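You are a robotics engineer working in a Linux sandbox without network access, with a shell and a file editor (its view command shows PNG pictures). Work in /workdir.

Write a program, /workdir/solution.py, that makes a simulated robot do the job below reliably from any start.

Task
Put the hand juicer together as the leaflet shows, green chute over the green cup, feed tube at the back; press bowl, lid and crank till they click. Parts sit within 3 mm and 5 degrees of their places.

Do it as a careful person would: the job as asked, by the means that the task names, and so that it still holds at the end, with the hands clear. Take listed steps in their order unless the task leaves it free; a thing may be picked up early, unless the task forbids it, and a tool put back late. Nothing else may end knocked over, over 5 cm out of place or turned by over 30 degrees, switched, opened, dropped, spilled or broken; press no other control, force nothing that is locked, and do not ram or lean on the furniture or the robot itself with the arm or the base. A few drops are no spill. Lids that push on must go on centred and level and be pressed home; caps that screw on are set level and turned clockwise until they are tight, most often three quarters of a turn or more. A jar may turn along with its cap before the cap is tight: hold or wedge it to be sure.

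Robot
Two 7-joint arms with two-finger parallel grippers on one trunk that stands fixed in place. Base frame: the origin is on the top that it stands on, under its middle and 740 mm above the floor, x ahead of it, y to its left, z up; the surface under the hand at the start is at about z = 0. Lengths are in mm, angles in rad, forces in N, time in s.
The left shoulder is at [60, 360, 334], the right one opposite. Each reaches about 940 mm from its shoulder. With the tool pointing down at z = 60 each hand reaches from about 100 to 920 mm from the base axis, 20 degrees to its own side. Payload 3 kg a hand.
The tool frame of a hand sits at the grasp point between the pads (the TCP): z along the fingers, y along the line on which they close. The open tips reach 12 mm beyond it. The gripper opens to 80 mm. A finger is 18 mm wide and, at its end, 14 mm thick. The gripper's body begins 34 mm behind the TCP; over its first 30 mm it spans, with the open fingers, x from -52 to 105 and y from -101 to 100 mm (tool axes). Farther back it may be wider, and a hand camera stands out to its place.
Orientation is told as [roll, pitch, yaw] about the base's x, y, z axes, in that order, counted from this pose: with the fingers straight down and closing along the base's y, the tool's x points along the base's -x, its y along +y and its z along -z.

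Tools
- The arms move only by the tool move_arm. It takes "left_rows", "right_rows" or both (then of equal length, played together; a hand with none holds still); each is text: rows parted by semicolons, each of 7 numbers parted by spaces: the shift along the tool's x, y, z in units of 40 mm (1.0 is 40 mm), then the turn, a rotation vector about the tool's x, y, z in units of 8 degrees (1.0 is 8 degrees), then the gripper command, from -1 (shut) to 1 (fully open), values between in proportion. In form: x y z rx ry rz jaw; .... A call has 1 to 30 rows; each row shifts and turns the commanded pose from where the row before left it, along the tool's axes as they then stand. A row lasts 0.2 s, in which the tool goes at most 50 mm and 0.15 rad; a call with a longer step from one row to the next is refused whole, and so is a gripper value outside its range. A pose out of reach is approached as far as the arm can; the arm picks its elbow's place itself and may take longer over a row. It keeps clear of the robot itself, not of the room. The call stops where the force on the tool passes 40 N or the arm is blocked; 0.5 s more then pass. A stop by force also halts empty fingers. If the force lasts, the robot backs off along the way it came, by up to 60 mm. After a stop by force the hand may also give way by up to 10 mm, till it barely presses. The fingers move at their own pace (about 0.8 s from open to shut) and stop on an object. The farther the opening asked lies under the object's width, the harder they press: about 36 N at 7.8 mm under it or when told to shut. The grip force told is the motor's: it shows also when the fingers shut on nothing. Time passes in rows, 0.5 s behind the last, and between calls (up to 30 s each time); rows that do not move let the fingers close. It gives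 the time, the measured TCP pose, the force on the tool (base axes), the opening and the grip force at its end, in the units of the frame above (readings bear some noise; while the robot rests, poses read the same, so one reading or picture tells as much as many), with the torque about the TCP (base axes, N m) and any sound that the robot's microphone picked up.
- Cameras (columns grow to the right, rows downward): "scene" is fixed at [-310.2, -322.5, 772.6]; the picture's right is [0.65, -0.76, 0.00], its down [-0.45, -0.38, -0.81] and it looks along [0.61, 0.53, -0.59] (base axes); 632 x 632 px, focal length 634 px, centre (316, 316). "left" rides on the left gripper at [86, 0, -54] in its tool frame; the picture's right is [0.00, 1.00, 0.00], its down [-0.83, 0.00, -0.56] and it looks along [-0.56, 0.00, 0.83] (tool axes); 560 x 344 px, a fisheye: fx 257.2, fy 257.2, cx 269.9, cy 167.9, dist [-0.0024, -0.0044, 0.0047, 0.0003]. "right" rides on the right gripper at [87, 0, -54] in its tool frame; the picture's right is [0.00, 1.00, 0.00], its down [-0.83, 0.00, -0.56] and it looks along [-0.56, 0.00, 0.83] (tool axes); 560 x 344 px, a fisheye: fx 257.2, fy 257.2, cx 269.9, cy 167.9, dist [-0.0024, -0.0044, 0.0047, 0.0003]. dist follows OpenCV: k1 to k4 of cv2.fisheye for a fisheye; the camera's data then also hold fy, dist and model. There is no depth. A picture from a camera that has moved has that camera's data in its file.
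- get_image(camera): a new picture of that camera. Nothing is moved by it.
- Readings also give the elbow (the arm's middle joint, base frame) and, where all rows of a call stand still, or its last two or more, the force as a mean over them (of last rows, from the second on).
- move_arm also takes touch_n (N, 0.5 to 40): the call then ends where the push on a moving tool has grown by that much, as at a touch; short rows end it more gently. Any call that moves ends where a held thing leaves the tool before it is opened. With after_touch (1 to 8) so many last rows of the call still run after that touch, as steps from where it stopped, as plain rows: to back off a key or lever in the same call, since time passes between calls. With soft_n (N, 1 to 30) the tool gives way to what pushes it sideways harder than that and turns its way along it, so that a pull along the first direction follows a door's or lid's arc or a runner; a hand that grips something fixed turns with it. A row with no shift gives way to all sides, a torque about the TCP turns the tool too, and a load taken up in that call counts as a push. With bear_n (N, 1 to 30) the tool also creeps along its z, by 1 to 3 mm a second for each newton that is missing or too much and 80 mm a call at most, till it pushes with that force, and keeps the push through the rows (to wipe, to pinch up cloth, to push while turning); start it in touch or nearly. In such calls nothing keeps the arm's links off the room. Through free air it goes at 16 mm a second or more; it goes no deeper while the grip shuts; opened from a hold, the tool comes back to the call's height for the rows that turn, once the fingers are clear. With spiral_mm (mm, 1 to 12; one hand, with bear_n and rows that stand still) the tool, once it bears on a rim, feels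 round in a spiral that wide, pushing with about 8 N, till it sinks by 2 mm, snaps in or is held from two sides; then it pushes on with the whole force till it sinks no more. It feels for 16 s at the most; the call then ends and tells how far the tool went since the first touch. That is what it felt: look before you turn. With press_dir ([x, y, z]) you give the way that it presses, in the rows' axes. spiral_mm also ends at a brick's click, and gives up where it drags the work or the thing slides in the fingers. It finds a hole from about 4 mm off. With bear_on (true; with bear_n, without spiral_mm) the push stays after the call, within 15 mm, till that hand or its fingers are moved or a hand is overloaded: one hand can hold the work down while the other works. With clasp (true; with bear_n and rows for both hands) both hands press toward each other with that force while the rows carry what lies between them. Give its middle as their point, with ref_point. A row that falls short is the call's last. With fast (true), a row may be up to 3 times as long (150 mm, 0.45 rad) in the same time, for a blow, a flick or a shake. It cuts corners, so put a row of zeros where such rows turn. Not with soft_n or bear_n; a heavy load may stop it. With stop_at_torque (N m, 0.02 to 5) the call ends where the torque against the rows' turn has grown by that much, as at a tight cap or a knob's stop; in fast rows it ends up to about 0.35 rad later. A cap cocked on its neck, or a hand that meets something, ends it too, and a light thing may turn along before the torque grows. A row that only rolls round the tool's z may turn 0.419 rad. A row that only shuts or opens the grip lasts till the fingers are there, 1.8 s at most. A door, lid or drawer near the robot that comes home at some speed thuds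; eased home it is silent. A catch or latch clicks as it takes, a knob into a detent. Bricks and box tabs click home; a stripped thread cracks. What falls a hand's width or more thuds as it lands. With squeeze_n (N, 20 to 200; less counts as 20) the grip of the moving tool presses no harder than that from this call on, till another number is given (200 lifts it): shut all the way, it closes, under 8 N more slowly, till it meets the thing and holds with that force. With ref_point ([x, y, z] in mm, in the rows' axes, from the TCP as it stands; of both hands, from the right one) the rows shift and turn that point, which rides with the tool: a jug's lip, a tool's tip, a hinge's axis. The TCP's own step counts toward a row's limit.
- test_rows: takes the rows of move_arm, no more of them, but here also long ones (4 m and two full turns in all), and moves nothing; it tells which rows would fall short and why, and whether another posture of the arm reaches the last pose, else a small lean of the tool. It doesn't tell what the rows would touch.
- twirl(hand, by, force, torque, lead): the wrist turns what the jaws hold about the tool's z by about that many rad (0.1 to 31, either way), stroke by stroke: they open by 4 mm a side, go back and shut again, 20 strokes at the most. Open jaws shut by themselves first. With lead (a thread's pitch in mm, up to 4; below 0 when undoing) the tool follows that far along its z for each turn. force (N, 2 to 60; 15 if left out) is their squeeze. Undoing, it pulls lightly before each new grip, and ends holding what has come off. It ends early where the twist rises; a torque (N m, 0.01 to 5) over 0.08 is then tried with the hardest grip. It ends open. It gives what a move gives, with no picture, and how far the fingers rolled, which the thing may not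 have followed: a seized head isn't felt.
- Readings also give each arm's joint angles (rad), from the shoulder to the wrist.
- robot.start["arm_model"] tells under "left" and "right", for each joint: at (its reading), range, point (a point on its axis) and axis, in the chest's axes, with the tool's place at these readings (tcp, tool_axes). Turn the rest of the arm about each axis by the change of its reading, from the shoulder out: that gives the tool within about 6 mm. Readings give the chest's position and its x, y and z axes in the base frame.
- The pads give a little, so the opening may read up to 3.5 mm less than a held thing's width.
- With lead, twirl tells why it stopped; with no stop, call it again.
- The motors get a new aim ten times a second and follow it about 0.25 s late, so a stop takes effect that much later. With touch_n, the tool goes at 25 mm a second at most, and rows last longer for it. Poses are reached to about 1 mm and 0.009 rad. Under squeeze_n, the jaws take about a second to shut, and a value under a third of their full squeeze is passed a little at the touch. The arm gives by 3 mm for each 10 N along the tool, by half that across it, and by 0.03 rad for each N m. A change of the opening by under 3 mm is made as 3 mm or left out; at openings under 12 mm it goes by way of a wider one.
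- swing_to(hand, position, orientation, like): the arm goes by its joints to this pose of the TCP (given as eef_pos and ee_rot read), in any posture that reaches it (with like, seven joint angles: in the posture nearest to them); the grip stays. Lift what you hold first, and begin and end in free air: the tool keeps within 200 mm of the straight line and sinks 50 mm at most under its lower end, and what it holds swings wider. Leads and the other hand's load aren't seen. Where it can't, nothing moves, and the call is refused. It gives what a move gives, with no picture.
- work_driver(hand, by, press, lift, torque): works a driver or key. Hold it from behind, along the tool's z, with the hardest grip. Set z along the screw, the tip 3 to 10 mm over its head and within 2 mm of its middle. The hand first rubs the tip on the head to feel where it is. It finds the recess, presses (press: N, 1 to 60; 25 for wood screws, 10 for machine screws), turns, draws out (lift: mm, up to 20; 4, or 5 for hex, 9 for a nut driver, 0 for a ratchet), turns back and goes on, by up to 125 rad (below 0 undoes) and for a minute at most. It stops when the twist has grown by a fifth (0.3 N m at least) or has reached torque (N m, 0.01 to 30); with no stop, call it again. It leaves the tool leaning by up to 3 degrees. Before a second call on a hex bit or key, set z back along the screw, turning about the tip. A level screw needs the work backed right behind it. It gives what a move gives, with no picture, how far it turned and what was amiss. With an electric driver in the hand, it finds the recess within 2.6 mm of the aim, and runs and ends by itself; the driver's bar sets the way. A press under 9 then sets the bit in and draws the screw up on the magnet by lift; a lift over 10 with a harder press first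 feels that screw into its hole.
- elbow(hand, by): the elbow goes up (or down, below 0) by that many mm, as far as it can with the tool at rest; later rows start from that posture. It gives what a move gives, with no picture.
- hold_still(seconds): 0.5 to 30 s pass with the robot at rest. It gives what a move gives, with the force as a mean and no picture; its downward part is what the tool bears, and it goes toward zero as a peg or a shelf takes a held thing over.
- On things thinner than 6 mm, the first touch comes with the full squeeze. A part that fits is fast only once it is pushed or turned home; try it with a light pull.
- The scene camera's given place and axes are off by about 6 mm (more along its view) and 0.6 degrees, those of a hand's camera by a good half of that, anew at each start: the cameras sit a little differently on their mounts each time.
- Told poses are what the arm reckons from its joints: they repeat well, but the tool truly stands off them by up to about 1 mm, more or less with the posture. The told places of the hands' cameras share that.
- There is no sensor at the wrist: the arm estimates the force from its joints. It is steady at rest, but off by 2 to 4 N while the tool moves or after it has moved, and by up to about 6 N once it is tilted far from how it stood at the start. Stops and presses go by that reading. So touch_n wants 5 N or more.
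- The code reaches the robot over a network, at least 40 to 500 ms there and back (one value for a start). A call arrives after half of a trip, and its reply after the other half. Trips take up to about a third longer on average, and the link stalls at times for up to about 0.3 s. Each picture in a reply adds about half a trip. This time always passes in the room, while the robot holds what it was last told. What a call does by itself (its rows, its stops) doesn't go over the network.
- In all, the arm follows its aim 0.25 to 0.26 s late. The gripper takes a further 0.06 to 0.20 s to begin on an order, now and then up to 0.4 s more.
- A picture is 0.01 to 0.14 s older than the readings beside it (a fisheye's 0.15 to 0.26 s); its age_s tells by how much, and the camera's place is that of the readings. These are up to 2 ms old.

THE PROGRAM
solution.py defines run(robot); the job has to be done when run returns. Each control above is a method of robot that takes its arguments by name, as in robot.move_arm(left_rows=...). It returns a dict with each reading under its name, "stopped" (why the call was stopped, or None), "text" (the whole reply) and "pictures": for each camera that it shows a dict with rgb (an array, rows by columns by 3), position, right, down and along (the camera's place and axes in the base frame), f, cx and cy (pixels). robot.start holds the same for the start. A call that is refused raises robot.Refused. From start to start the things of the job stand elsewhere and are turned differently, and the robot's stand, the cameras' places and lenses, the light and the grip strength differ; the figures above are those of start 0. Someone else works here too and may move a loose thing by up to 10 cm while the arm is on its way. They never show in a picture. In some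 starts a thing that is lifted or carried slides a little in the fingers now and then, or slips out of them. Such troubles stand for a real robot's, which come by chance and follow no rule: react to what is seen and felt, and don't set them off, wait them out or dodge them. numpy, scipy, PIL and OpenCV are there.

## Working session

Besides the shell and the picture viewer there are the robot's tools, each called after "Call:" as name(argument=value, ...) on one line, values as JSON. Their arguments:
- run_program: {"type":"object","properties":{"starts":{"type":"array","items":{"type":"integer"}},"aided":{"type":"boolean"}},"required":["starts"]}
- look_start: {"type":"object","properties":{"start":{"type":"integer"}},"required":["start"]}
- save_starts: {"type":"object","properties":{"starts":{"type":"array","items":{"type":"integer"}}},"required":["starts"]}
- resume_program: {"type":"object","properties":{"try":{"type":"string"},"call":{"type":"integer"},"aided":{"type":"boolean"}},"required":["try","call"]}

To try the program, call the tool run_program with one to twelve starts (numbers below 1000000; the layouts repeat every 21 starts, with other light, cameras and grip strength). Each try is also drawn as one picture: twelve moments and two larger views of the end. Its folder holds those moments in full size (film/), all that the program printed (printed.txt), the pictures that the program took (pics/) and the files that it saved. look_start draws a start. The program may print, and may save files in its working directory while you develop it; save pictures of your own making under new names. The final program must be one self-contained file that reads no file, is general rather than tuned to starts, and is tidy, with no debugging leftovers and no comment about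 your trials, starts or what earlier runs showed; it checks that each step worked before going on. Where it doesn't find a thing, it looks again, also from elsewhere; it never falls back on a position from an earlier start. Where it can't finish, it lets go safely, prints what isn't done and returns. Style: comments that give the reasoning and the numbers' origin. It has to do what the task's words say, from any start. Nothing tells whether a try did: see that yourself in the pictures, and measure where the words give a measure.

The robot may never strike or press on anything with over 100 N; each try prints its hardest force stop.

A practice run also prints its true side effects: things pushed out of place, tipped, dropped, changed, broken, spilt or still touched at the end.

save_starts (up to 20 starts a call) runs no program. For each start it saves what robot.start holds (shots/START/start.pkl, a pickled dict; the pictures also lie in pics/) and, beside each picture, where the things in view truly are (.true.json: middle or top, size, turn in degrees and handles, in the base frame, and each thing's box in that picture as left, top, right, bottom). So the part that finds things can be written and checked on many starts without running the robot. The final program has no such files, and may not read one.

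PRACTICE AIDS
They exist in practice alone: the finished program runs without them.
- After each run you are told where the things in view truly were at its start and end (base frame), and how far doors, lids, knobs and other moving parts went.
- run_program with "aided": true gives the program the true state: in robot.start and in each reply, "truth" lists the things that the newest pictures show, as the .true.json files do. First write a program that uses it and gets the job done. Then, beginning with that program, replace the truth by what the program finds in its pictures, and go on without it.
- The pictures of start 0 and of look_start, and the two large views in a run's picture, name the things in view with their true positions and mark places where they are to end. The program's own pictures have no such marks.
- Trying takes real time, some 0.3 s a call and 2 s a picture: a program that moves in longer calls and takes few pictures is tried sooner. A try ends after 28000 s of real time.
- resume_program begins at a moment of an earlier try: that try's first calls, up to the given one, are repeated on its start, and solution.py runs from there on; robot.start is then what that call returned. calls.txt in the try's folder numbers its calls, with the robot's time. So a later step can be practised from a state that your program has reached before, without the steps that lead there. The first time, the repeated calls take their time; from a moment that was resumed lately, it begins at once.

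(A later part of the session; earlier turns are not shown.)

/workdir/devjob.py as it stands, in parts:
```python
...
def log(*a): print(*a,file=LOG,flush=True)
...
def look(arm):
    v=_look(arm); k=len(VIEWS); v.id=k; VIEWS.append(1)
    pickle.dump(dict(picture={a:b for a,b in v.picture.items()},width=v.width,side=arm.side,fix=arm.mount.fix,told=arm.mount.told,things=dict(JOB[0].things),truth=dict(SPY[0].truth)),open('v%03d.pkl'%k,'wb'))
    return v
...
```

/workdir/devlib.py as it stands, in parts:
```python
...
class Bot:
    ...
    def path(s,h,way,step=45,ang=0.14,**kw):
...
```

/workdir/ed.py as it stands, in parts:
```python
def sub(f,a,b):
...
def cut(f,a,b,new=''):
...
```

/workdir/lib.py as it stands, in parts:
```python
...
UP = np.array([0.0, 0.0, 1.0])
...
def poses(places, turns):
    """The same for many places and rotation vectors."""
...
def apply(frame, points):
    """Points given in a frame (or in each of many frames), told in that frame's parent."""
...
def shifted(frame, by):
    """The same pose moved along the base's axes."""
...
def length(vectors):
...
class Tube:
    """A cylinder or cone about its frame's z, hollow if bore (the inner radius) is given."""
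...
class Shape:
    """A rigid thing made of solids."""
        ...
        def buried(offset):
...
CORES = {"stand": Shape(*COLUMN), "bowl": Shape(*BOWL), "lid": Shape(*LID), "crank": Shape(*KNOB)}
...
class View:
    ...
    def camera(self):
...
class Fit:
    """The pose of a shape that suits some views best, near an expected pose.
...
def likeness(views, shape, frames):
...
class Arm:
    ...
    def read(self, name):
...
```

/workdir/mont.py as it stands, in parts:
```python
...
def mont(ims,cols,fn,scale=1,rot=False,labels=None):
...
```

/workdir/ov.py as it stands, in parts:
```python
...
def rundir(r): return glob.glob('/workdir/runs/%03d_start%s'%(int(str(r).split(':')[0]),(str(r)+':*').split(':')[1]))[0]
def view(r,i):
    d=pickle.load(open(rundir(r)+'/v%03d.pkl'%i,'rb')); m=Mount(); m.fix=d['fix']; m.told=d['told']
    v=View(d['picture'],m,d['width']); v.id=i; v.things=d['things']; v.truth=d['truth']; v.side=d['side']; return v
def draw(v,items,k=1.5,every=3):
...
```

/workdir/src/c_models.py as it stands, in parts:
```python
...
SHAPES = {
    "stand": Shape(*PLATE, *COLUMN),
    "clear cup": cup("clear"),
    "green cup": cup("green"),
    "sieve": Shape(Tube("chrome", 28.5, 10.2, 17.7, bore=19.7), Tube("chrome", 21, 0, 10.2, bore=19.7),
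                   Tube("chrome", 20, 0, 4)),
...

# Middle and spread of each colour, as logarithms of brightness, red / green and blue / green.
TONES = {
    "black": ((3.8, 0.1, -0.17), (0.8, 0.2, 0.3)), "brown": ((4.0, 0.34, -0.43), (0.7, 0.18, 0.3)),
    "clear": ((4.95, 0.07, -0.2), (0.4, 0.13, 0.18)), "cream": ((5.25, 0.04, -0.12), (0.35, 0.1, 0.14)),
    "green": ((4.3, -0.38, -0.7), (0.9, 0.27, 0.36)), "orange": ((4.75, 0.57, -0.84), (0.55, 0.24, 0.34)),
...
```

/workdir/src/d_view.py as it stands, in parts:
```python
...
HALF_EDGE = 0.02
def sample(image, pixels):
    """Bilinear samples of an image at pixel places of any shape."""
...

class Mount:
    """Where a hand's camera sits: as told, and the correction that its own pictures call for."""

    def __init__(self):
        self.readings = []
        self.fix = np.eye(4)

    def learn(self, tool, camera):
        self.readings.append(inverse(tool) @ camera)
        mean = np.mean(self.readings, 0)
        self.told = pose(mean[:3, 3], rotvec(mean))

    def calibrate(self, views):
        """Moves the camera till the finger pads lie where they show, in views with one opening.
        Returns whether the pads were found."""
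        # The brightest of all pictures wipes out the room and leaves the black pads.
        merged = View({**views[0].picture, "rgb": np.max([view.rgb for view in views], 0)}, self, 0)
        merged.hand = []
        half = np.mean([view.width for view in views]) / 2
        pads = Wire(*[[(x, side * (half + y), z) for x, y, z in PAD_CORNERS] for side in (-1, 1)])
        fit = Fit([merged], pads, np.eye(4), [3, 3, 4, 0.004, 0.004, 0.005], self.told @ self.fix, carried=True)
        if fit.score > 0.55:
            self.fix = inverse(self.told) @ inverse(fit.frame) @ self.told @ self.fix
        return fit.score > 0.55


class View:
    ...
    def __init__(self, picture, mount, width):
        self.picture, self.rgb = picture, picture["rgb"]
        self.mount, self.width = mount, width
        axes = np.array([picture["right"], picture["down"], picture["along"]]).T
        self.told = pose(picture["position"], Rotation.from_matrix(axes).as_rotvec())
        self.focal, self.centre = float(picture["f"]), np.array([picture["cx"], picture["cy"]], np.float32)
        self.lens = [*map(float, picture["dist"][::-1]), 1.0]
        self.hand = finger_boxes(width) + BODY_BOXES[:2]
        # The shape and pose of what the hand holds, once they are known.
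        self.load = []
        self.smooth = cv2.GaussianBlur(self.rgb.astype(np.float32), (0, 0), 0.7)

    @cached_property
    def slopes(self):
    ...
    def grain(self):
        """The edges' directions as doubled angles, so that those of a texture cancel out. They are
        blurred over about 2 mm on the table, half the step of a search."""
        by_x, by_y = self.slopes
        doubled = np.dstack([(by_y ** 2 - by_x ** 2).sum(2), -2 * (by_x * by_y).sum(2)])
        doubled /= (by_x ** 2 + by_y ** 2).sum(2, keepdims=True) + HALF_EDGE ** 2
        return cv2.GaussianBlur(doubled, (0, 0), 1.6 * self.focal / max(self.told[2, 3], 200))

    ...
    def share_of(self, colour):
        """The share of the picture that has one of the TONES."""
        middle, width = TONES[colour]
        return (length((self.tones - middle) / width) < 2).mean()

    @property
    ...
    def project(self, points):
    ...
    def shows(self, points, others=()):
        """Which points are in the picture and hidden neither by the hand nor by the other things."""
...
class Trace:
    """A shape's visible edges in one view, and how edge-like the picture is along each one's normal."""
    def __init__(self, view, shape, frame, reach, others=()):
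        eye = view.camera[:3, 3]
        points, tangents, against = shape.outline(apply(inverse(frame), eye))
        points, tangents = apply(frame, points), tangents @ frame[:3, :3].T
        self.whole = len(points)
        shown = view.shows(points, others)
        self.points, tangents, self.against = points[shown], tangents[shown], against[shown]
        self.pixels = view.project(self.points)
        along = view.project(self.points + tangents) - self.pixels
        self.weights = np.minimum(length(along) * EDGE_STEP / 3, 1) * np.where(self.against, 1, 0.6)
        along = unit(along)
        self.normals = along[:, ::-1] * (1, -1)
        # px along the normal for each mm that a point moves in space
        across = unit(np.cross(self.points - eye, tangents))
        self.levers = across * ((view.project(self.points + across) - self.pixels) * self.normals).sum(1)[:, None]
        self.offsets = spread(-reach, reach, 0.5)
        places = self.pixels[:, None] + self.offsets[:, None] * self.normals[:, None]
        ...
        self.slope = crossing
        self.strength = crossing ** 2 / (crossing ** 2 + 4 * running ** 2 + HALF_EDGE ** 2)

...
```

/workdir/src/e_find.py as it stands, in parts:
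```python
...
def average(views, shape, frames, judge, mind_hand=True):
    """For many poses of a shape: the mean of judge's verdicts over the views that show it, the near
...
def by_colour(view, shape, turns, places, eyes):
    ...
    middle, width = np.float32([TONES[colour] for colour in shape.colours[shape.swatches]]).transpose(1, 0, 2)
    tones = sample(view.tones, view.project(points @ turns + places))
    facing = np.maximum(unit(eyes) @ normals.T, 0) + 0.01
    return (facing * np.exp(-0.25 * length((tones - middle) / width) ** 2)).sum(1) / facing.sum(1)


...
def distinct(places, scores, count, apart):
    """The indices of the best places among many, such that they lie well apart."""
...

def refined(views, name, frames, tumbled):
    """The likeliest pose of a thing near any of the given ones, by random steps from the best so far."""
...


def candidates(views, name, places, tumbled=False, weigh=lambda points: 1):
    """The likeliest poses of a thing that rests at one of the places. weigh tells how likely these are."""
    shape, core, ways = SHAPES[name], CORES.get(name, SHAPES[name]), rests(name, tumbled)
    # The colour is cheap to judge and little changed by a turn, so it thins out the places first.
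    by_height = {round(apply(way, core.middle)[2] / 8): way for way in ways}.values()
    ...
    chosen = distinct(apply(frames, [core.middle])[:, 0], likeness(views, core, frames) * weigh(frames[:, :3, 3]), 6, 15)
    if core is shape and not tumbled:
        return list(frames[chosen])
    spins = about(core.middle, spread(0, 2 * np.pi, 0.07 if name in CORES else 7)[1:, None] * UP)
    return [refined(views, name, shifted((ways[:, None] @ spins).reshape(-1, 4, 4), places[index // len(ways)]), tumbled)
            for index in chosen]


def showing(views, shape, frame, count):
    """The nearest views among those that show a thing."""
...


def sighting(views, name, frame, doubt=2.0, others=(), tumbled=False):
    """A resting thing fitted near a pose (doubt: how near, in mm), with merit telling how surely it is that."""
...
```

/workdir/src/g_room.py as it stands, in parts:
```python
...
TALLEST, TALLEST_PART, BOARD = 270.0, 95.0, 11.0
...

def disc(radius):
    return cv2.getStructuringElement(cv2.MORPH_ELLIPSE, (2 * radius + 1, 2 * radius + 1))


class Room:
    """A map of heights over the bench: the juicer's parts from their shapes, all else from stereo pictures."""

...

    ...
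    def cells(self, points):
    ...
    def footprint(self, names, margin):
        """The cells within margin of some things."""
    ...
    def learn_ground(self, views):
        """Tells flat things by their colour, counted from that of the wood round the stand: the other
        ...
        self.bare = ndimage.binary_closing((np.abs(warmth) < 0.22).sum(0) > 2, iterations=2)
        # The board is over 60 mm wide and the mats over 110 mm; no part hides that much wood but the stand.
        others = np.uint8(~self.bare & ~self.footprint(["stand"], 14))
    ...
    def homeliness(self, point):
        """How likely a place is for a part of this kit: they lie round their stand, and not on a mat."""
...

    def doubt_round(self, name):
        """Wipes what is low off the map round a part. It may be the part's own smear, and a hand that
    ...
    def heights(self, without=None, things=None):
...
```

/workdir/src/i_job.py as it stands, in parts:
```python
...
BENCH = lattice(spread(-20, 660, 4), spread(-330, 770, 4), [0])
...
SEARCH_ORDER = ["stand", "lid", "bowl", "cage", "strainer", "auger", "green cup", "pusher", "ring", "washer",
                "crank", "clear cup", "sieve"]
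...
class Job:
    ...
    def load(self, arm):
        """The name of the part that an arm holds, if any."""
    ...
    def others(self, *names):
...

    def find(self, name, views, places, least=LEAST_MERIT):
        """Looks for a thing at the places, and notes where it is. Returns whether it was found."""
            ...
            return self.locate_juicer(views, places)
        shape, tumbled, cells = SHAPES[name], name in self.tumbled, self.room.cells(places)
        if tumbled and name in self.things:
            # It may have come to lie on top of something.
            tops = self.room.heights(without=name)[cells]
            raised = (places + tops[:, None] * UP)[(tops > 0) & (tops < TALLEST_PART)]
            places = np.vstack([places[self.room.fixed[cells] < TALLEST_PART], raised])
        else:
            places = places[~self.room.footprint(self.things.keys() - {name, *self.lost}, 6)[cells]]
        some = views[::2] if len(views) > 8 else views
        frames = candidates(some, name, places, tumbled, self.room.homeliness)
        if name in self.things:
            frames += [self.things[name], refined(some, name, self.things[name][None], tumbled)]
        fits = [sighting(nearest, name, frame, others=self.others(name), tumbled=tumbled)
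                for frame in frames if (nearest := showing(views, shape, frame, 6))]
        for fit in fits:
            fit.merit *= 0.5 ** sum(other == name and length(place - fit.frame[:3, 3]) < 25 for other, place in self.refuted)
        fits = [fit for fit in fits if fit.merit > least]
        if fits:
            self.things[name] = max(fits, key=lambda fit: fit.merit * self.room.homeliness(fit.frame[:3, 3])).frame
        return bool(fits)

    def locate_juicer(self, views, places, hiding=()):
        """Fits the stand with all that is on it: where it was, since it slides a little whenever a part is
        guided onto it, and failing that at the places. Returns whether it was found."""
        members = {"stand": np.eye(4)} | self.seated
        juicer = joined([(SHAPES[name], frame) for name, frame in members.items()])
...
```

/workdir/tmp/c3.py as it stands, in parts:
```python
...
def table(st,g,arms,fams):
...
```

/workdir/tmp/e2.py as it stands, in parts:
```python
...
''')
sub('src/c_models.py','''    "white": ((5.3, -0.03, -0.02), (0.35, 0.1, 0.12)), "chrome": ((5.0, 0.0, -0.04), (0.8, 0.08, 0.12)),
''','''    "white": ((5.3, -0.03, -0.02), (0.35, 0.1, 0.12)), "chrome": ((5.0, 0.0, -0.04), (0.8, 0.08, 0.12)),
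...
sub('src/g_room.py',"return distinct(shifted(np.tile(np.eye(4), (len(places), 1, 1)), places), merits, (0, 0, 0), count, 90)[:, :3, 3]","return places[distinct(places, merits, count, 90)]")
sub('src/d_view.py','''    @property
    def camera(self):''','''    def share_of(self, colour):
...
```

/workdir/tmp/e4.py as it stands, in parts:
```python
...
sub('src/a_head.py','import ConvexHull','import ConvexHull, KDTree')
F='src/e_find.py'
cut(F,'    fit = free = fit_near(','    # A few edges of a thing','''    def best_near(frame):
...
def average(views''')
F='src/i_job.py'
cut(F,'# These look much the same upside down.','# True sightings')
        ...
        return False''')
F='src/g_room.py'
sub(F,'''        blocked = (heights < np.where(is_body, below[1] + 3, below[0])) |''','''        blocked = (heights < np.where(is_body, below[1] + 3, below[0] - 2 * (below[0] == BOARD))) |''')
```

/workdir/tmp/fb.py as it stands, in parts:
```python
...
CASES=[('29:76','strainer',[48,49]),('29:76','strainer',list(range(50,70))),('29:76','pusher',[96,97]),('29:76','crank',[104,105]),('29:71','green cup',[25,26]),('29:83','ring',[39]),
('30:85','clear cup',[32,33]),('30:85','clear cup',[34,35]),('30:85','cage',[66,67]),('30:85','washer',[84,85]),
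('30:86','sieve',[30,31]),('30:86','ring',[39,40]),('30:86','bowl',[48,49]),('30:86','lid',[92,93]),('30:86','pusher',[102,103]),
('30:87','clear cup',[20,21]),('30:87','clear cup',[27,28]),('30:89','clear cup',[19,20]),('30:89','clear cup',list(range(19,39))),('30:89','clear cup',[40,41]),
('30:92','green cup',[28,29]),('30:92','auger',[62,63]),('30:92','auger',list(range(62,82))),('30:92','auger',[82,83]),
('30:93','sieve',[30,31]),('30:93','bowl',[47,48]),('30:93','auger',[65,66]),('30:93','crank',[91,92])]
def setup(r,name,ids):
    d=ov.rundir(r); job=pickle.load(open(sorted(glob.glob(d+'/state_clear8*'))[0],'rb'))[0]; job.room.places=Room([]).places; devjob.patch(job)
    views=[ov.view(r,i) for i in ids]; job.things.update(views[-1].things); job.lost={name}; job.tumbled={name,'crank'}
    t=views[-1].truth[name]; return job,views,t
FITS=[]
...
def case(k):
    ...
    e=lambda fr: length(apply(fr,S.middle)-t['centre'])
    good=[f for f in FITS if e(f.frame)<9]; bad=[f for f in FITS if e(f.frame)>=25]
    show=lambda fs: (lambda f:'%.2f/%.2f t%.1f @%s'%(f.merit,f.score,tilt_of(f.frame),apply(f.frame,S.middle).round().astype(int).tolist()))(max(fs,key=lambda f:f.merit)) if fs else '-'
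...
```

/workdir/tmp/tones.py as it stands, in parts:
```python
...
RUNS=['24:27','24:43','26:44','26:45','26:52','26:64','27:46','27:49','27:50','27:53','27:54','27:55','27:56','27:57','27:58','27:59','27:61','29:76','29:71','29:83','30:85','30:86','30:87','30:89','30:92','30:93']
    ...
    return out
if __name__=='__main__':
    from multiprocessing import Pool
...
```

```bash
cd /workdir && cp -r src tmp/src_030 && python3 - <<'E'
from ed import *
sub('src/c_models.py','''# Middle and spread of each colour, as logarithms of brightness, red / green and blue / green.
TONES = {''','''# Middle and spread of each colour, as logarithms of brightness, red / green and blue / green, in a
# light in which the table's wood has the first one.
WOOD = np.array([5.0, 0.12, -0.27])
TONES = {''')
sub('src/c_models.py','"clear": ((4.95, 0.07, -0.2), (0.4, 0.13, 0.18))','"clear": ((4.95, 0.02, -0.16), (0.4, 0.1, 0.13))')
sub('src/d_view.py','''        self.readings = []
        self.fix = np.eye(4)
''','''        self.readings = []
        self.fix = np.eye(4)
        # By how much the light and the camera shift all TONES.
        self.cast = np.zeros(3, np.float32)
''')
sub('src/d_view.py','''        self.load = []
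''','''        self.load = []
        # 0 along the edges that are known to belong to other things than the one that is looked for.
        self.unclaimed = np.ones(self.rgb.shape[:2], np.float32)
''')
sub('src/d_view.py','''        return cv2.GaussianBlur(doubled, (0, 0), 1.6''','''        return cv2.GaussianBlur(doubled * self.unclaimed[..., None], (0, 0), 1.6''')
sub('src/d_view.py','''        return (length((self.tones - middle) / width) < 2).mean()
''','''        return (length((self.tones - self.mount.cast - middle) / width) < 2).mean()

    def without(self, things):
        """The same view, but that nothing will be matched to the edges of some things."""
        rest, claimed = copy.copy(self), np.zeros_like(self.unclaimed)
        for shape, frame in things:
            columns, rows = np.rint(Trace(self, shape, frame, 1).pixels).astype(int).T
            claimed[rows, columns] = 1
        rest.unclaimed = 1 - cv2.dilate(claimed, disc(2))
        vars(rest).pop("grain", None)
        return rest
''')
sub('src/d_view.py','''        self.strength = crossing ** 2 / (crossing ** 2 + 4 * running ** 2 + HALF_EDGE ** 2)''','''        self.strength = sample(view.unclaimed, places) * crossing ** 2 / (crossing ** 2 + 4 * running ** 2 + HALF_EDGE ** 2)''')
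cut('src/g_room.py','def disc(radius):','class Room:')
sub('src/d_view.py','''class Mount:''','''def disc(radius):
    return cv2.getStructuringElement(cv2.MORPH_ELLIPSE, (2 * radius + 1, 2 * radius + 1))


class Mount:''')
sub('src/e_find.py','''    tones = sample(view.tones, view.project(points @ turns + places))
''','''    tones = sample(view.tones, view.project(points @ turns + places)) - view.mount.cast
''')
cut('src/e_find.py','''    # The colour is cheap to judge''','''    if core is shape and not tumbled''','''    frames, scores = np.tile(np.eye(4), (len(places), 1, 1)), np.zeros(len(places))
    for way in ways:
        # The colour is cheap to judge, so it thins out the places first.
        tried = shifted(np.tile(way, (len(places), 1, 1)), places)
        colours = average(views, core, tried, by_colour) * weigh(places)
        some = np.argsort(-colours)[:min((colours > 0.2).sum(), 100000 // len(ways))]
        news = colours[some] * average(views, core, tried[some], by_edges)
        better = some[news > scores[some]]
        frames[better], scores[some] = tried[better], np.maximum(news, scores[some])
    chosen = distinct(places, scores, min(6, np.count_nonzero(scores)), 15)
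''')
sub('src/e_find.py','places[index // len(ways)]','places[index]')
sub('src/g_room.py','''        # The board is over 60 mm wide''','''        wood = self.places[self.bare & (length(self.places - self.things["stand"][:3, 3]) < 300)][::10]
        for mount in {view.mount for view in views}:
            tones = [sample(view.tones, view.project(wood[view.shows(wood)])) for view in views if view.mount is mount]
            mount.cast[1:] = (np.median(np.vstack(tones), 0) - WOOD)[1:]
        # The board is over 60 mm wide''')
cut('src/i_job.py','''        shape, tumbled, cells = SHAPES[name], name in self.tumbled''','''    def locate_juicer''','''        shape, tumbled, cells = SHAPES[name], name in self.tumbled, self.room.cells(places)
        taken = self.room.footprint(self.things.keys() - {name, *self.lost}, 6)[cells]
        groups = [places[~taken]]
        if tumbled and name in self.things:
            # It may have come to lie against something or on top of it. Such places teem with false
            # matches, which mustn't crowd out those on the open table.
            tops = self.room.heights(without=name)[cells]
            low, taken = tops < TALLEST_PART, taken | (tops > 0)
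            groups = [places[~taken], np.vstack([places[taken & low], (places + tops[:, None] * UP)[(tops > 0) & low]])]
        views = self.unclaimed(name, views)
        some = views[::2] if len(views) > 8 else views
        frames = [frame for group in groups for frame in candidates(some, name, group, tumbled, self.room.homeliness)]
        if name in self.things:
            frames += [self.things[name], refined(some, name, self.things[name][None], tumbled)]
        fits = [sighting(nearest, name, frame, others=self.others(name), tumbled=tumbled)
                for frame in frames if (nearest := showing(views, shape, frame, 6))]
        for fit in fits:
            fit.merit *= np.prod([trust for other, place, trust in self.refuted
                                  if other == name and length(place - fit.frame[:3, 3]) < 25])
        fits = [fit for fit in fits if fit.merit > least]
        if fits:
            self.things[name] = max(fits, key=lambda fit: fit.merit * self.room.homeliness(fit.frame[:3, 3])).frame
        return bool(fits)

''')
sub('src/i_job.py','''    def find(self, name, views''','''    def unclaimed(self, name, views):
        """The views in which to look for a part. One that may lie in any way fits the other parts' edges too well."""
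        return [view.without(self.others(name)) for view in views] if name in self.tumbled else views

    def find(self, name, views''')
sub('tmp/fb.py','''    views=[ov.view(r,i) for i in ids]; job.things''','''    views=[ov.view(r,i) for i in ids]; C=casts(r)
    for v in views: v.mount.cast=C[v.side]
    job.things''')
sub('tmp/fb.py','''def setup(''','''def survey_views(r):
    views=[ov.view(r,i) for i in range(18)]; M={}
    for i in range(18,80):
        if len(M)<2 and os.path.exists(ov.rundir(r)+'/v%03d.pkl'%i): w=ov.view(r,i); M.setdefault(w.side,w.mount)
    for v in views: v.mount=M.setdefault(v.side,v.mount)
    return views
def casts(r):
    f='/workdir/tmp/cast_%s.pkl'%r
    if not os.path.exists(f):
        views=survey_views(r); R=Room([]); R.things.update(ov.view(r,18).things); R.learn_ground(views); pickle.dump({v.side:v.mount.cast for v in views},open(f,'wb'))
    return pickle.load(open(f,'rb'))
def setup(''')
sub('devjob.py',"fix=arm.mount.fix,","fix=arm.mount.fix,cast=arm.mount.cast,")
sub('ov.py',"m.told=d['told']","m.told=d['told']; m.cast=d.get('cast',m.cast)")
E
python3 build.py; OMP_NUM_THREADS=1 OPENBLAS_NUM_THREADS=1 python3 tmp/fb.py
```

```text
 0 29:76 strainer  48 n0/2 tilt 86 BAD true - | false 0.31/0.63 t1.6 @[642, -136, 28] 13s
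 1 29:76 strainer  50 n8/20 tilt 86 BAD true - | false 0.22/0.33 t1.5 @[523, -298, 28] 53s
 2 29:76 pusher    96 n2/2 tilt180 OK  true 0.45/0.61 t3.1 @[119, -170, 16] | false 0.08/0.36 t1.6 @[-2, -49, 18] 12s
 3 29:76 crank     104 n2/2 tilt 97 OK  true 0.43/0.55 t1.6 @[525, -1, 15] | false 0.31/0.43 t0.0 @[567, -39, 32] 18s
 4 29:71 green cup 25 n2/2 tilt  0 OK  true 0.55/0.71 t3.0 @[399, -196, 24] | false 0.18/0.40 t1.8 @[562, -119, 83] 9s
 5 29:83 ring      39 n1/1 tilt 21 OK  true 0.23/0.63 t0.4 @[298, 136, 94] | false 0.17/0.81 t0.6 @[133, 281, 26] 1s
 6 30:85 clear cup 32 n2/2 tilt 87 BAD true 0.32/0.41 t1.3 @[314, -48, 21] | false 0.26/0.32 t1.7 @[272, 77, 25] 13s
 7 30:85 clear cup 34 n2/2 tilt 87 OK  true 0.49/0.61 t1.5 @[311, -45, 25] | false 0.26/0.39 t3.0 @[536, 32, 25] 14s
 8 30:85 cage      66 n2/2 tilt  0 OK  true 0.42/0.63 t0.0 @[239, 364, 26] | false 0.17/0.46 t0.6 @[240, 593, 35] 10s
 9 30:85 washer    84 n2/2 tilt  0 OK  true 0.65/0.87 t0.0 @[426, -25, 2] | false 0.38/0.46 t0.9 @[547, -62, 17] 3s
10 30:86 sieve     30 n2/2 tilt  0 OK  true 0.64/0.79 t0.0 @[364, -208, 9] | false 0.49/0.62 t1.1 @[546, -60, 24] 11s
11 30:86 ring      39 n2/2 tilt 13 OK  true 0.61/0.82 t0.3 @[494, 102, 21] | false 0.09/0.23 t0.0 @[481, 99, 65] 2s
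12 30:86 bowl      48 n2/2 tilt  0 OK  true 0.41/0.54 t0.0 @[512, 307, 23] | false 0.21/0.32 t2.2 @[418, 554, 51] 20s
13 30:86 lid       92 n2/2 tilt  0 OK  true 0.51/0.64 t0.0 @[397, 305, 26] | false 0.33/0.40 t2.1 @[533, 138, 47] 14s
14 30:86 pusher    102 n2/2 tilt  0 OK  true 0.54/0.67 t0.0 @[404, -187, 16] | false 0.23/0.40 t2.6 @[565, -216, 55] 15s
15 30:87 clear cup 20 n2/2 tilt180 OK  true 0.53/0.69 t3.1 @[310, -107, 25] | false 0.39/0.54 t1.7 @[570, -73, 24] 16s
16 30:87 clear cup 27 n2/2 tilt180 BAD true - | false 0.25/0.38 t1.8 @[-17, -58, 73] 12s
17 30:89 clear cup 19 n2/2 tilt  0 OK  true 0.38/0.50 t2.9 @[363, -94, 25] | false 0.33/0.43 t1.5 @[565, -72, 91] 14s
18 30:89 clear cup 19 n16/20 tilt  0 OK  true 0.31/0.39 t0.0 @[361, -99, 26] | false 0.30/0.39 t1.3 @[573, 150, 26] 52s
19 30:89 clear cup 40 n2/2 tilt  0 OK  true 0.49/0.66 t0.0 @[361, -102, 26] | false 0.35/0.43 t1.5 @[585, 43, 40] 12s
20 30:92 green cup 28 n2/2 tilt 76 OK  true 0.56/0.70 t1.3 @[413, -88, 29] | false 0.19/0.28 t1.5 @[417, -51, 25] 14s
21 30:92 auger     62 n2/2 tilt 90 OK  true 0.24/0.33 t1.6 @[227, 62, 19] | false 0.17/0.27 t1.6 @[226, 16, 19] 10s
22 30:92 auger     62 n17/20 tilt 90 OK  true 0.25/0.33 t1.6 @[227, 62, 19] | false 0.16/0.27 t1.6 @[556, -75, 60] 63s
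23 30:92 auger     82 n2/2 tilt 90 BAD true - | false 0.18/0.24 t1.6 @[575, -157, 104] 12s
24 30:93 sieve     30 n2/2 tilt  0 OK  true 0.64/0.81 t0.0 @[150, -227, 8] | false 0.39/0.69 t1.0 @[-12, -37, 107] 12s
25 30:93 bowl      47 n2/2 tilt  0 OK  true 0.46/0.61 t0.0 @[441, 283, 23] | false 0.31/0.48 t1.6 @[564, 203, 124] 21s
26 30:93 auger     65 n2/2 tilt 90 OK  true 0.29/0.49 t1.6 @[106, -147, 19] | false 0.22/0.31 t2.9 @[184, 62, 60] 10s
27 30:93 crank     91 n2/2 tilt 90 OK  true 0.49/0.67 t1.6 @[466, 11, 19] | false 0.34/0.43 t0.3 @[570, -80, 35] 20s
```

```bash
cd /workdir && cat > tmp/m1.py <<'E'
import sys; sys.path.insert(0,'/workdir'); sys.path.insert(0,'/workdir/tmp')
from fb import *
from mont import mont
ims=[]
for k,pts in ((1,[(523,-298),(62,-114)]),(10,[(546,-60)]),(15,[(570,-73)]),(18,[(573,150),(565,-72),(585,43)])):
    job,views,t=setup(*CASES[k]); R=job.room; h=R.heights()
    im=cv2.applyColorMap(np.uint8(np.clip(h*1.0+ (h>0)*40,0,255)),cv2.COLORMAP_JET)[...,::-1].copy(); im[h==0]=(60,60,60); im[(h==0)&R.bare]=(130,130,130)
    for p in pts+[t['centre'][:2]]:
        c=R.cells(np.array([*p,0.])); cv2.circle(im,(int(c[1]),int(c[0])),4,(255,0,255),1); print(k,p,R.fixed[c],R.bare[c])
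    ims.append(np.ascontiguousarray(im[::-1,::-1][30:470,100:720]))
mont(ims,2,'/workdir/tmp/o.png',1)
E
python3 tmp/m1.py
```

```text
1 (523, -298) 0.0 True
1 (62, -114) 0.0 True
1 [76.0, -115.0] 0.0 True
10 (546, -60) 0.0 True
10 [363.0, -207.0] 0.0 True
15 (570, -73) 57.85338 True
15 [310.0, -107.0] 0.0 True
18 (573, 150) 63.65102 True
18 (565, -72) 48.68367 True
18 (585, 43) 84.43794 True
18 [361.0, -99.0] 0.0 True
```

View /workdir/tmp/o.png

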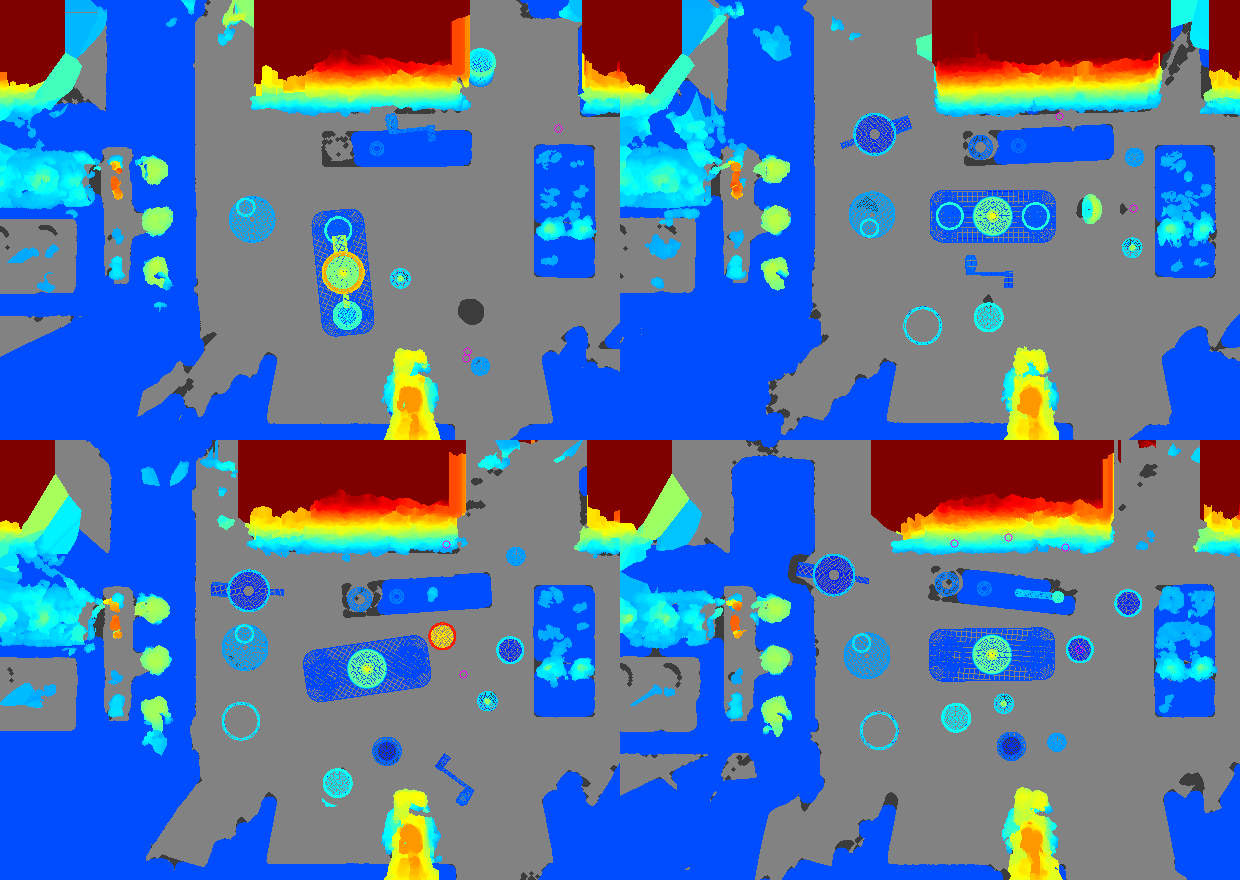

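```bash
cd /workdir && python3 - <<'E'
from ed import *
cut('src/i_job.py','''        shape, tumbled, cells = SHAPES[name], name in self.tumbled''','''    def locate_juicer''','''        shape, tumbled, cells = SHAPES[name], name in self.tumbled, self.room.cells(places)
        taken = self.room.footprint(self.things.keys() - {name, *self.lost}, 6)[cells]
        groups = [places[~taken]]
        if tumbled and name in self.things:
            # It may have come to lie against something or on top of it. Such places teem with false
            # matches, which mustn't crowd out those on the open table.
            tops, flat = self.room.heights(without=name)[cells], self.room.fixed[cells] <= BOARD
            taken |= tops > 0
            groups = [places[~taken], places[~flat & (tops < TALLEST_PART)],
                      np.vstack([places[taken & flat], (places + tops[:, None] * UP)[(tops > 0) & flat]])]
        views = self.unclaimed(name, views)
        some = views[::2] if len(views) > 8 else views
        frames = [frame for group in groups for frame in candidates(some, name, group, tumbled, self.room.homeliness)]
        if name in self.things:
            frames += [self.things[name], refined(some, name, self.things[name][None], tumbled)]
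        fits = [sighting(nearest, name, frame, others=self.others(name), tumbled=tumbled)
                for frame in frames if (nearest := showing(views, shape, frame, 6))]
        for fit in fits if name in self.things else ():
            # The leaflet's drawings fit well, but the part would stick in the leaflet. This only counts
            # against a pose, since a part that was missed at first is on the map itself.
            fit.merit *= max(1 - 2 * self.room.buried(name, fit.frame), 0.45)
            fit.merit *= np.prod([trust for other, place, trust in self.refuted
                                  if other == name and length(place - fit.frame[:3, 3]) < 25])
        fits = [fit for fit in fits if fit.merit > least]
        if fits:
            self.things[name] = max(fits, key=lambda fit: fit.merit * self.room.homeliness(fit.frame[:3, 3])).frame
        return bool(fits)

''')
sub('src/g_room.py','''    def doubt_round(''','''    def buried(self, name, frame):
        """The share of a part that would lie inside what is on the map, deeper than the map errs."""
        points = apply(frame, self.clouds[name][::5])
        return (self.fixed[self.cells(points)] > points[:, 2] + 15).mean()

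    def doubt_round(''')
sub('tmp/fb.py',"bad=[f for f in FITS if e(f.frame)>=25]","bad=[f for f in FITS if e(f.frame)>=9]")
E
python3 build.py; OMP_NUM_THREADS=1 OPENBLAS_NUM_THREADS=1 python3 tmp/fb.py 1 3 5 6 9 10 13 15 17 18 19 21 24 25 26 27; cat > tmp/m2.py <<'E'
import sys; sys.path.insert(0,'/workdir'); sys.path.insert(0,'/workdir/tmp')
from fb import *
from mont import mont
job,views,t=setup(*CASES[1]); f=ov.view('29:76',70).things['strainer']; S=SHAPES['strainer']; ims=[]
for k,v in enumerate(views):
    if v.shows(apply(f,[S.middle]))[0]:
        print(k,length(v.camera[:3,3]-f[:3,3]).round(),average([v],S,f[None],by_edges).round(2),average([v],S,f[None],by_colour).round(2))
        p=v.project(apply(f,[S.middle]))[0].astype(int); im=np.pad(v.rgb,((50,50),(50,50),(0,0)))[p[1]:p[1]+100,p[0]:p[0]+100]; ims.append(cv2.resize(im,None,fx=2.5,fy=2.5))
for vs in (views,job.unclaimed('strainer',views)):
    fit=sighting(showing(vs,S,f,6),'strainer',f,others=job.others('strainer'),tumbled=True); print(fit.merit,fit.score,fit.shown,likeness(vs[::2],S,f[None]))
mont(ims,4,'/workdir/tmp/o.png',1)
E
python3 tmp/m2.py
```

```text
 1 29:76 strainer  50 n8/20 tilt 86 BAD true - | false 0.24/0.39 t1.6 @[83, -107, 30] 74s
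 3 29:76 crank     104 n2/2 tilt 97 OK  true 0.43/0.55 t1.6 @[525, -1, 15] | false 0.30/0.47 t1.2 @[520, -7, 38] 25s
 5 29:83 ring      39 n1/1 tilt 21 OK  true 0.23/0.63 t0.4 @[298, 136, 94] | false 0.17/0.81 t0.6 @[133, 281, 26] 2s
 6 30:85 clear cup 32 n2/2 tilt 87 BAD true 0.32/0.41 t1.3 @[314, -48, 21] | false 0.34/0.45 t1.9 @[305, -43, 34] 18s
 9 30:85 washer    84 n2/2 tilt  0 OK  true 0.65/0.87 t0.0 @[426, -25, 2] | false 0.34/0.51 t0.6 @[454, -275, 23] 4s
10 30:86 sieve     30 n2/2 tilt  0 OK  true 0.64/0.79 t0.0 @[364, -208, 9] | false 0.39/0.62 t1.1 @[546, -60, 24] 17s
13 30:86 lid       92 n2/2 tilt  0 OK  true 0.51/0.64 t0.0 @[397, 305, 26] | false 0.27/0.32 t0.0 @[396, 321, 26] 18s
15 30:87 clear cup 20 n2/2 tilt180 OK  true 0.53/0.69 t3.1 @[310, -107, 25] | false 0.27/0.58 t1.4 @[284, -269, 35] 15s
17 30:89 clear cup 19 n2/2 tilt  0 OK  true 0.38/0.50 t2.9 @[363, -94, 25] | false 0.15/0.34 t1.4 @[284, -271, 34] 11s
18 30:89 clear cup 19 n16/20 tilt  0 OK  true 0.31/0.39 t0.0 @[361, -99, 26] | false 0.22/0.27 t1.9 @[62, 295, 24] 46s
19 30:89 clear cup 40 n2/2 tilt  0 OK  true 0.49/0.66 t0.0 @[361, -102, 26] | false 0.20/0.36 t1.5 @[387, 13, 25] 11s
21 30:92 auger     62 n2/2 tilt 90 OK  true 0.24/0.33 t1.6 @[227, 62, 19] | false 0.17/0.27 t1.6 @[226, 16, 19] 9s
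24 30:93 sieve     30 n2/2 tilt  0 OK  true 0.64/0.81 t0.0 @[150, -227, 8] | false 0.44/0.52 t0.6 @[155, -225, 23] 11s
25 30:93 bowl      47 n2/2 tilt  0 OK  true 0.46/0.61 t0.0 @[441, 283, 23] | false 0.23/0.34 t2.3 @[436, 277, 38] 19s
26 30:93 auger     65 n2/2 tilt 90 OK  true 0.29/0.49 t1.6 @[106, -147, 19] | false 0.22/0.31 t2.9 @[184, 62, 60] 8s
27 30:93 crank     91 n2/2 tilt 90 OK  true 0.49/0.67 t1.6 @[466, 11, 19] | false 0.33/0.52 t1.9 @[472, 2, 21] 18s
6 562.0 [0.26] [0.47]
7 600.0 [0.28] [0.45]
8 435.0 [0.28] [0.57]
9 462.0 [0.27] [0.52]
10 558.0 [0.32] [0.46]
11 533.0 [0.32] [0.46]
18 451.0 [0.29] [0.54]
19 434.0 [0.26] [0.56]
0.4222271378010514 0.6642551885697787 1.0 [0.21]
0.3091650678866196 0.48731032811080344 1.0 [0.17]
```

View /workdir/tmp/o.png

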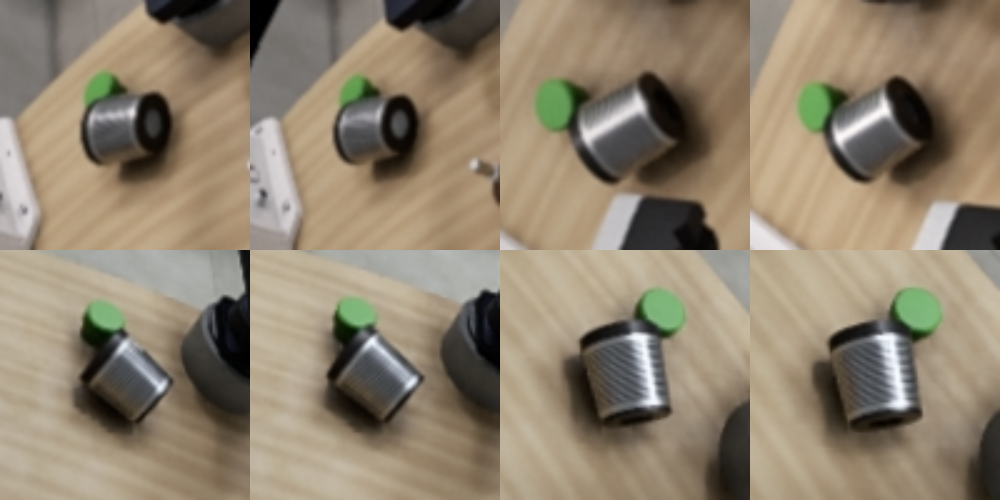

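```bash
cd /workdir && python3 - <<'E'
from ed import *
cut('src/e_find.py','def refined(','def candidates(','''def refined(views, name, frames, may_lean):
    """The likeliest pose of a thing near any of the given ones, by random steps from the best so far."""
    shape, core = SHAPES[name], CORES.get(name, SHAPES[name])
    doubts = [2, 2, 3, 0.12, 0.12, 0.12] if may_lean else [1.5, 1.5, 0, 0, 0, 0.08]
    random = np.random.default_rng(0)
    for scale in (1, 1, 0.6, 0.3, 0):
        sunk = apply(frames, shape.points[::8])[..., 2].min(1) < -6
        frames = frames[np.argsort(sunk - likeness(views, shape, frames))[:40]]
        steps, starts = random.normal(size=(600, 6)) * doubts * scale, random.choice(frames, 600)
        middles = apply(starts, [core.middle])[:, 0]
        frames = np.vstack([frames, poses(middles + steps[:, :3], steps[:, 3:]) @ shifted(starts, -middles)])
    return frames[0]


''')
cut('src/e_find.py','''    return [refined(views, name, shifted((ways''','def showing(','''    ways = (ways[:, None] @ spins).reshape(-1, 4, 4)
    return [refined(views, name, shifted(ways, places[index]), may_lean) for index in chosen for may_lean in {False, tumbled}]


''')
sub('src/e_find.py','''def candidates(views, name, places, tumbled=False, weigh=lambda points: 1):''','''def candidates(views, name, places, tumbled=False, weigh=lambda points: 1, count=6):''')
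sub('src/e_find.py','min(6, np.count_nonzero(scores))','min(count, np.count_nonzero(scores))')
sub('src/i_job.py','''        frames = [frame for group in groups for frame in candidates(some, name, group, tumbled, self.room.homeliness)]''','''        frames = [frame for group, count in zip(groups, (6, 4, 2))
                  for frame in candidates(some, name, group, tumbled, self.room.homeliness, count)]''')
sub('src/i_job.py','''            groups = [places[~taken], places[~flat & (tops < TALLEST_PART)],
                      np.vstack([places[taken & flat], (places + tops[:, None] * UP)[(tops > 0) & flat]])]''','''            groups = [places[~taken], np.vstack([places[taken & flat], (places + tops[:, None] * UP)[(tops > 0) & flat]]),
                      places[~flat & (tops < TALLEST_PART)]]''')
E
cat > tmp/sv.py <<'E'
"""survey regression"""
import sys; sys.path.insert(0,'/workdir'); sys.path.insert(0,'/workdir/tmp')
from fb import *
from tones import RUNS
def one(r):
    views=survey_views(r); job=Job.__new__(Job); job.room=Room([np.array([60,360,0.]),np.array([60,-360,0.])]); job.things=job.room.things; job.lost=set(); job.refuted=[]; job.tumbled={'crank'}; job.seated={}
    for v in views: v.mount.cast=np.zeros(3,np.float32)
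    truth=views[-1].truth; out=[]; t0=time.time()
    for n in SEARCH_ORDER:
        FITS.clear(); ok=Job.find(job,n,views,BENCH); S=SHAPES[n]
        if n=='stand': job.room.learn_ground(views)
        e=lambda fr: length((apply(fr,S.middle)-truth[n]['centre'])[:2])
        w=lambda f: f.merit*job.room.homeliness(f.frame[:3,3])
        g=max([f.merit for f in FITS if e(f.frame)<9]+[0]); b=max([w(f) for f in FITS if e(f.frame)>=15]+[0])
        if not ok or e(job.things[n])>6 or g<0.27 or b>0.75*g: out.append('%s %s %.2f/%.2f'%(n,'e%.0f'%e(job.things[n]) if ok else 'NONE',g,b))
    return r+' %.0fs '%(time.time()-t0)+' | '.join(out)
if __name__=='__main__':
    from multiprocessing import Pool
    cv2.setNumThreads(1)
    with Pool(2) as p:
        for l in p.imap(one,sys.argv[1:] or RUNS): print(l,flush=True)
E
python3 build.py; export OMP_NUM_THREADS=1 OPENBLAS_NUM_THREADS=1; python3 tmp/fb.py 1 3 4 5 6 11 15 17 20 21 26 27; timeout 420 python3 tmp/sv.py 30:85 30:86 30:87 30:89 30:92 30:93 29:76 29:83
```

```text
 1 29:76 strainer  50 n8/20 tilt 86 BAD true - | false 0.24/0.39 t1.6 @[83, -107, 30] 60s
 3 29:76 crank     104 n2/2 tilt 97 OK  true 0.43/0.56 t1.6 @[525, -1, 15] | false 0.34/0.48 t1.4 @[522, -8, 36] 20s
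 4 29:71 green cup 25 n2/2 tilt  0 OK  true 0.55/0.71 t3.1 @[399, -196, 24] | false 0.20/0.32 t1.3 @[404, -198, 23] 13s
 5 29:83 ring      39 n1/1 tilt 21 OK  true 0.24/0.62 t0.4 @[298, 136, 94] | false 0.17/0.82 t0.6 @[122, 298, 12] 3s
 6 30:85 clear cup 32 n2/2 tilt 87 OK  true 0.47/0.62 t1.5 @[311, -46, 26] | false 0.34/0.44 t1.9 @[305, -43, 34] 14s
11 30:86 ring      39 n2/2 tilt 13 OK  true 0.62/0.82 t0.3 @[494, 102, 22] | false 0.26/0.43 t0.0 @[502, 105, 2] 4s
15 30:87 clear cup 20 n2/2 tilt180 OK  true 0.53/0.69 t3.1 @[310, -107, 25] | false 0.28/0.60 t1.4 @[285, -269, 37] 14s
17 30:89 clear cup 19 n2/2 tilt  0 OK  true 0.37/0.48 t3.0 @[360, -99, 28] | false 0.24/0.41 t1.4 @[253, -272, 25] 14s
20 30:92 green cup 28 n2/2 tilt 76 OK  true 0.53/0.70 t1.3 @[413, -88, 29] | false 0.22/0.30 t1.5 @[417, -58, 25] 14s
21 30:92 auger     62 n2/2 tilt 90 OK  true 0.24/0.33 t1.6 @[227, 62, 19] | false 0.16/0.27 t1.6 @[226, 16, 19] 11s
26 30:93 auger     65 n2/2 tilt 90 OK  true 0.30/0.49 t1.6 @[106, -147, 19] | false 0.23/0.32 t2.7 @[186, 76, 51] 10s
27 30:93 crank     91 n2/2 tilt 90 OK  true 0.49/0.67 t1.6 @[466, 11, 19] | false 0.34/0.53 t1.9 @[472, 3, 18] 21s
30:85 113s 
30:86 114s 
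30:87 109s 
30:89 102s green cup e2 0.25/0.10
30:92 106s green cup e3 0.21/0.12
30:93 102s 
29:76 92s 
29:83 93s 
```

```bash
cd /workdir && cat > tmp/m3.py <<'E'
import sys; sys.path.insert(0,'/workdir'); sys.path.insert(0,'/workdir/tmp')
from fb import *
from mont import mont
import re
S=Shape(Tube("black", 29, 51.8, 61.2, bore=25.5), Tube("mesh", 25.5, 5, 51.8, top_radius=27.5),Tube('black',25.6,0,5,bore=11))
ims=[]
L=open(ov.rundir('29:76')+'/log.txt').read(); ids=[eval(x) for x in re.findall(r'sight confirm strainer (\[\d+, \d+\])',L)]; print(ids)
for pair in (ids[0],ids[-1]):
    vs=[ov.view('29:76',i) for i in pair]; f=ov.view('29:76',pair[1]+1).things['strainer']
    for s in (SHAPES['strainer'],S): print(Fit(vs,s,f,[1,1,1,.01,.01,.01]).score)
    v=vs[0]; p=v.project(apply(f,[S.middle]))[0].astype(int); im=ov.draw(v,[(S,f)],3,1); im=np.pad(im,((300,300),(300,300),(0,0))); ims.append(im[p[1]*3:p[1]*3+600,p[0]*3:p[0]*3+600])
mont(ims,2,'/workdir/tmp/o.png',1)
E
python3 tmp/m3.py
```

```text
[[46, 47], [70, 71], [70, 71]]
0.15378489426333433
0.1449778107374767
0.5673710953041866
0.4992206898820931
```

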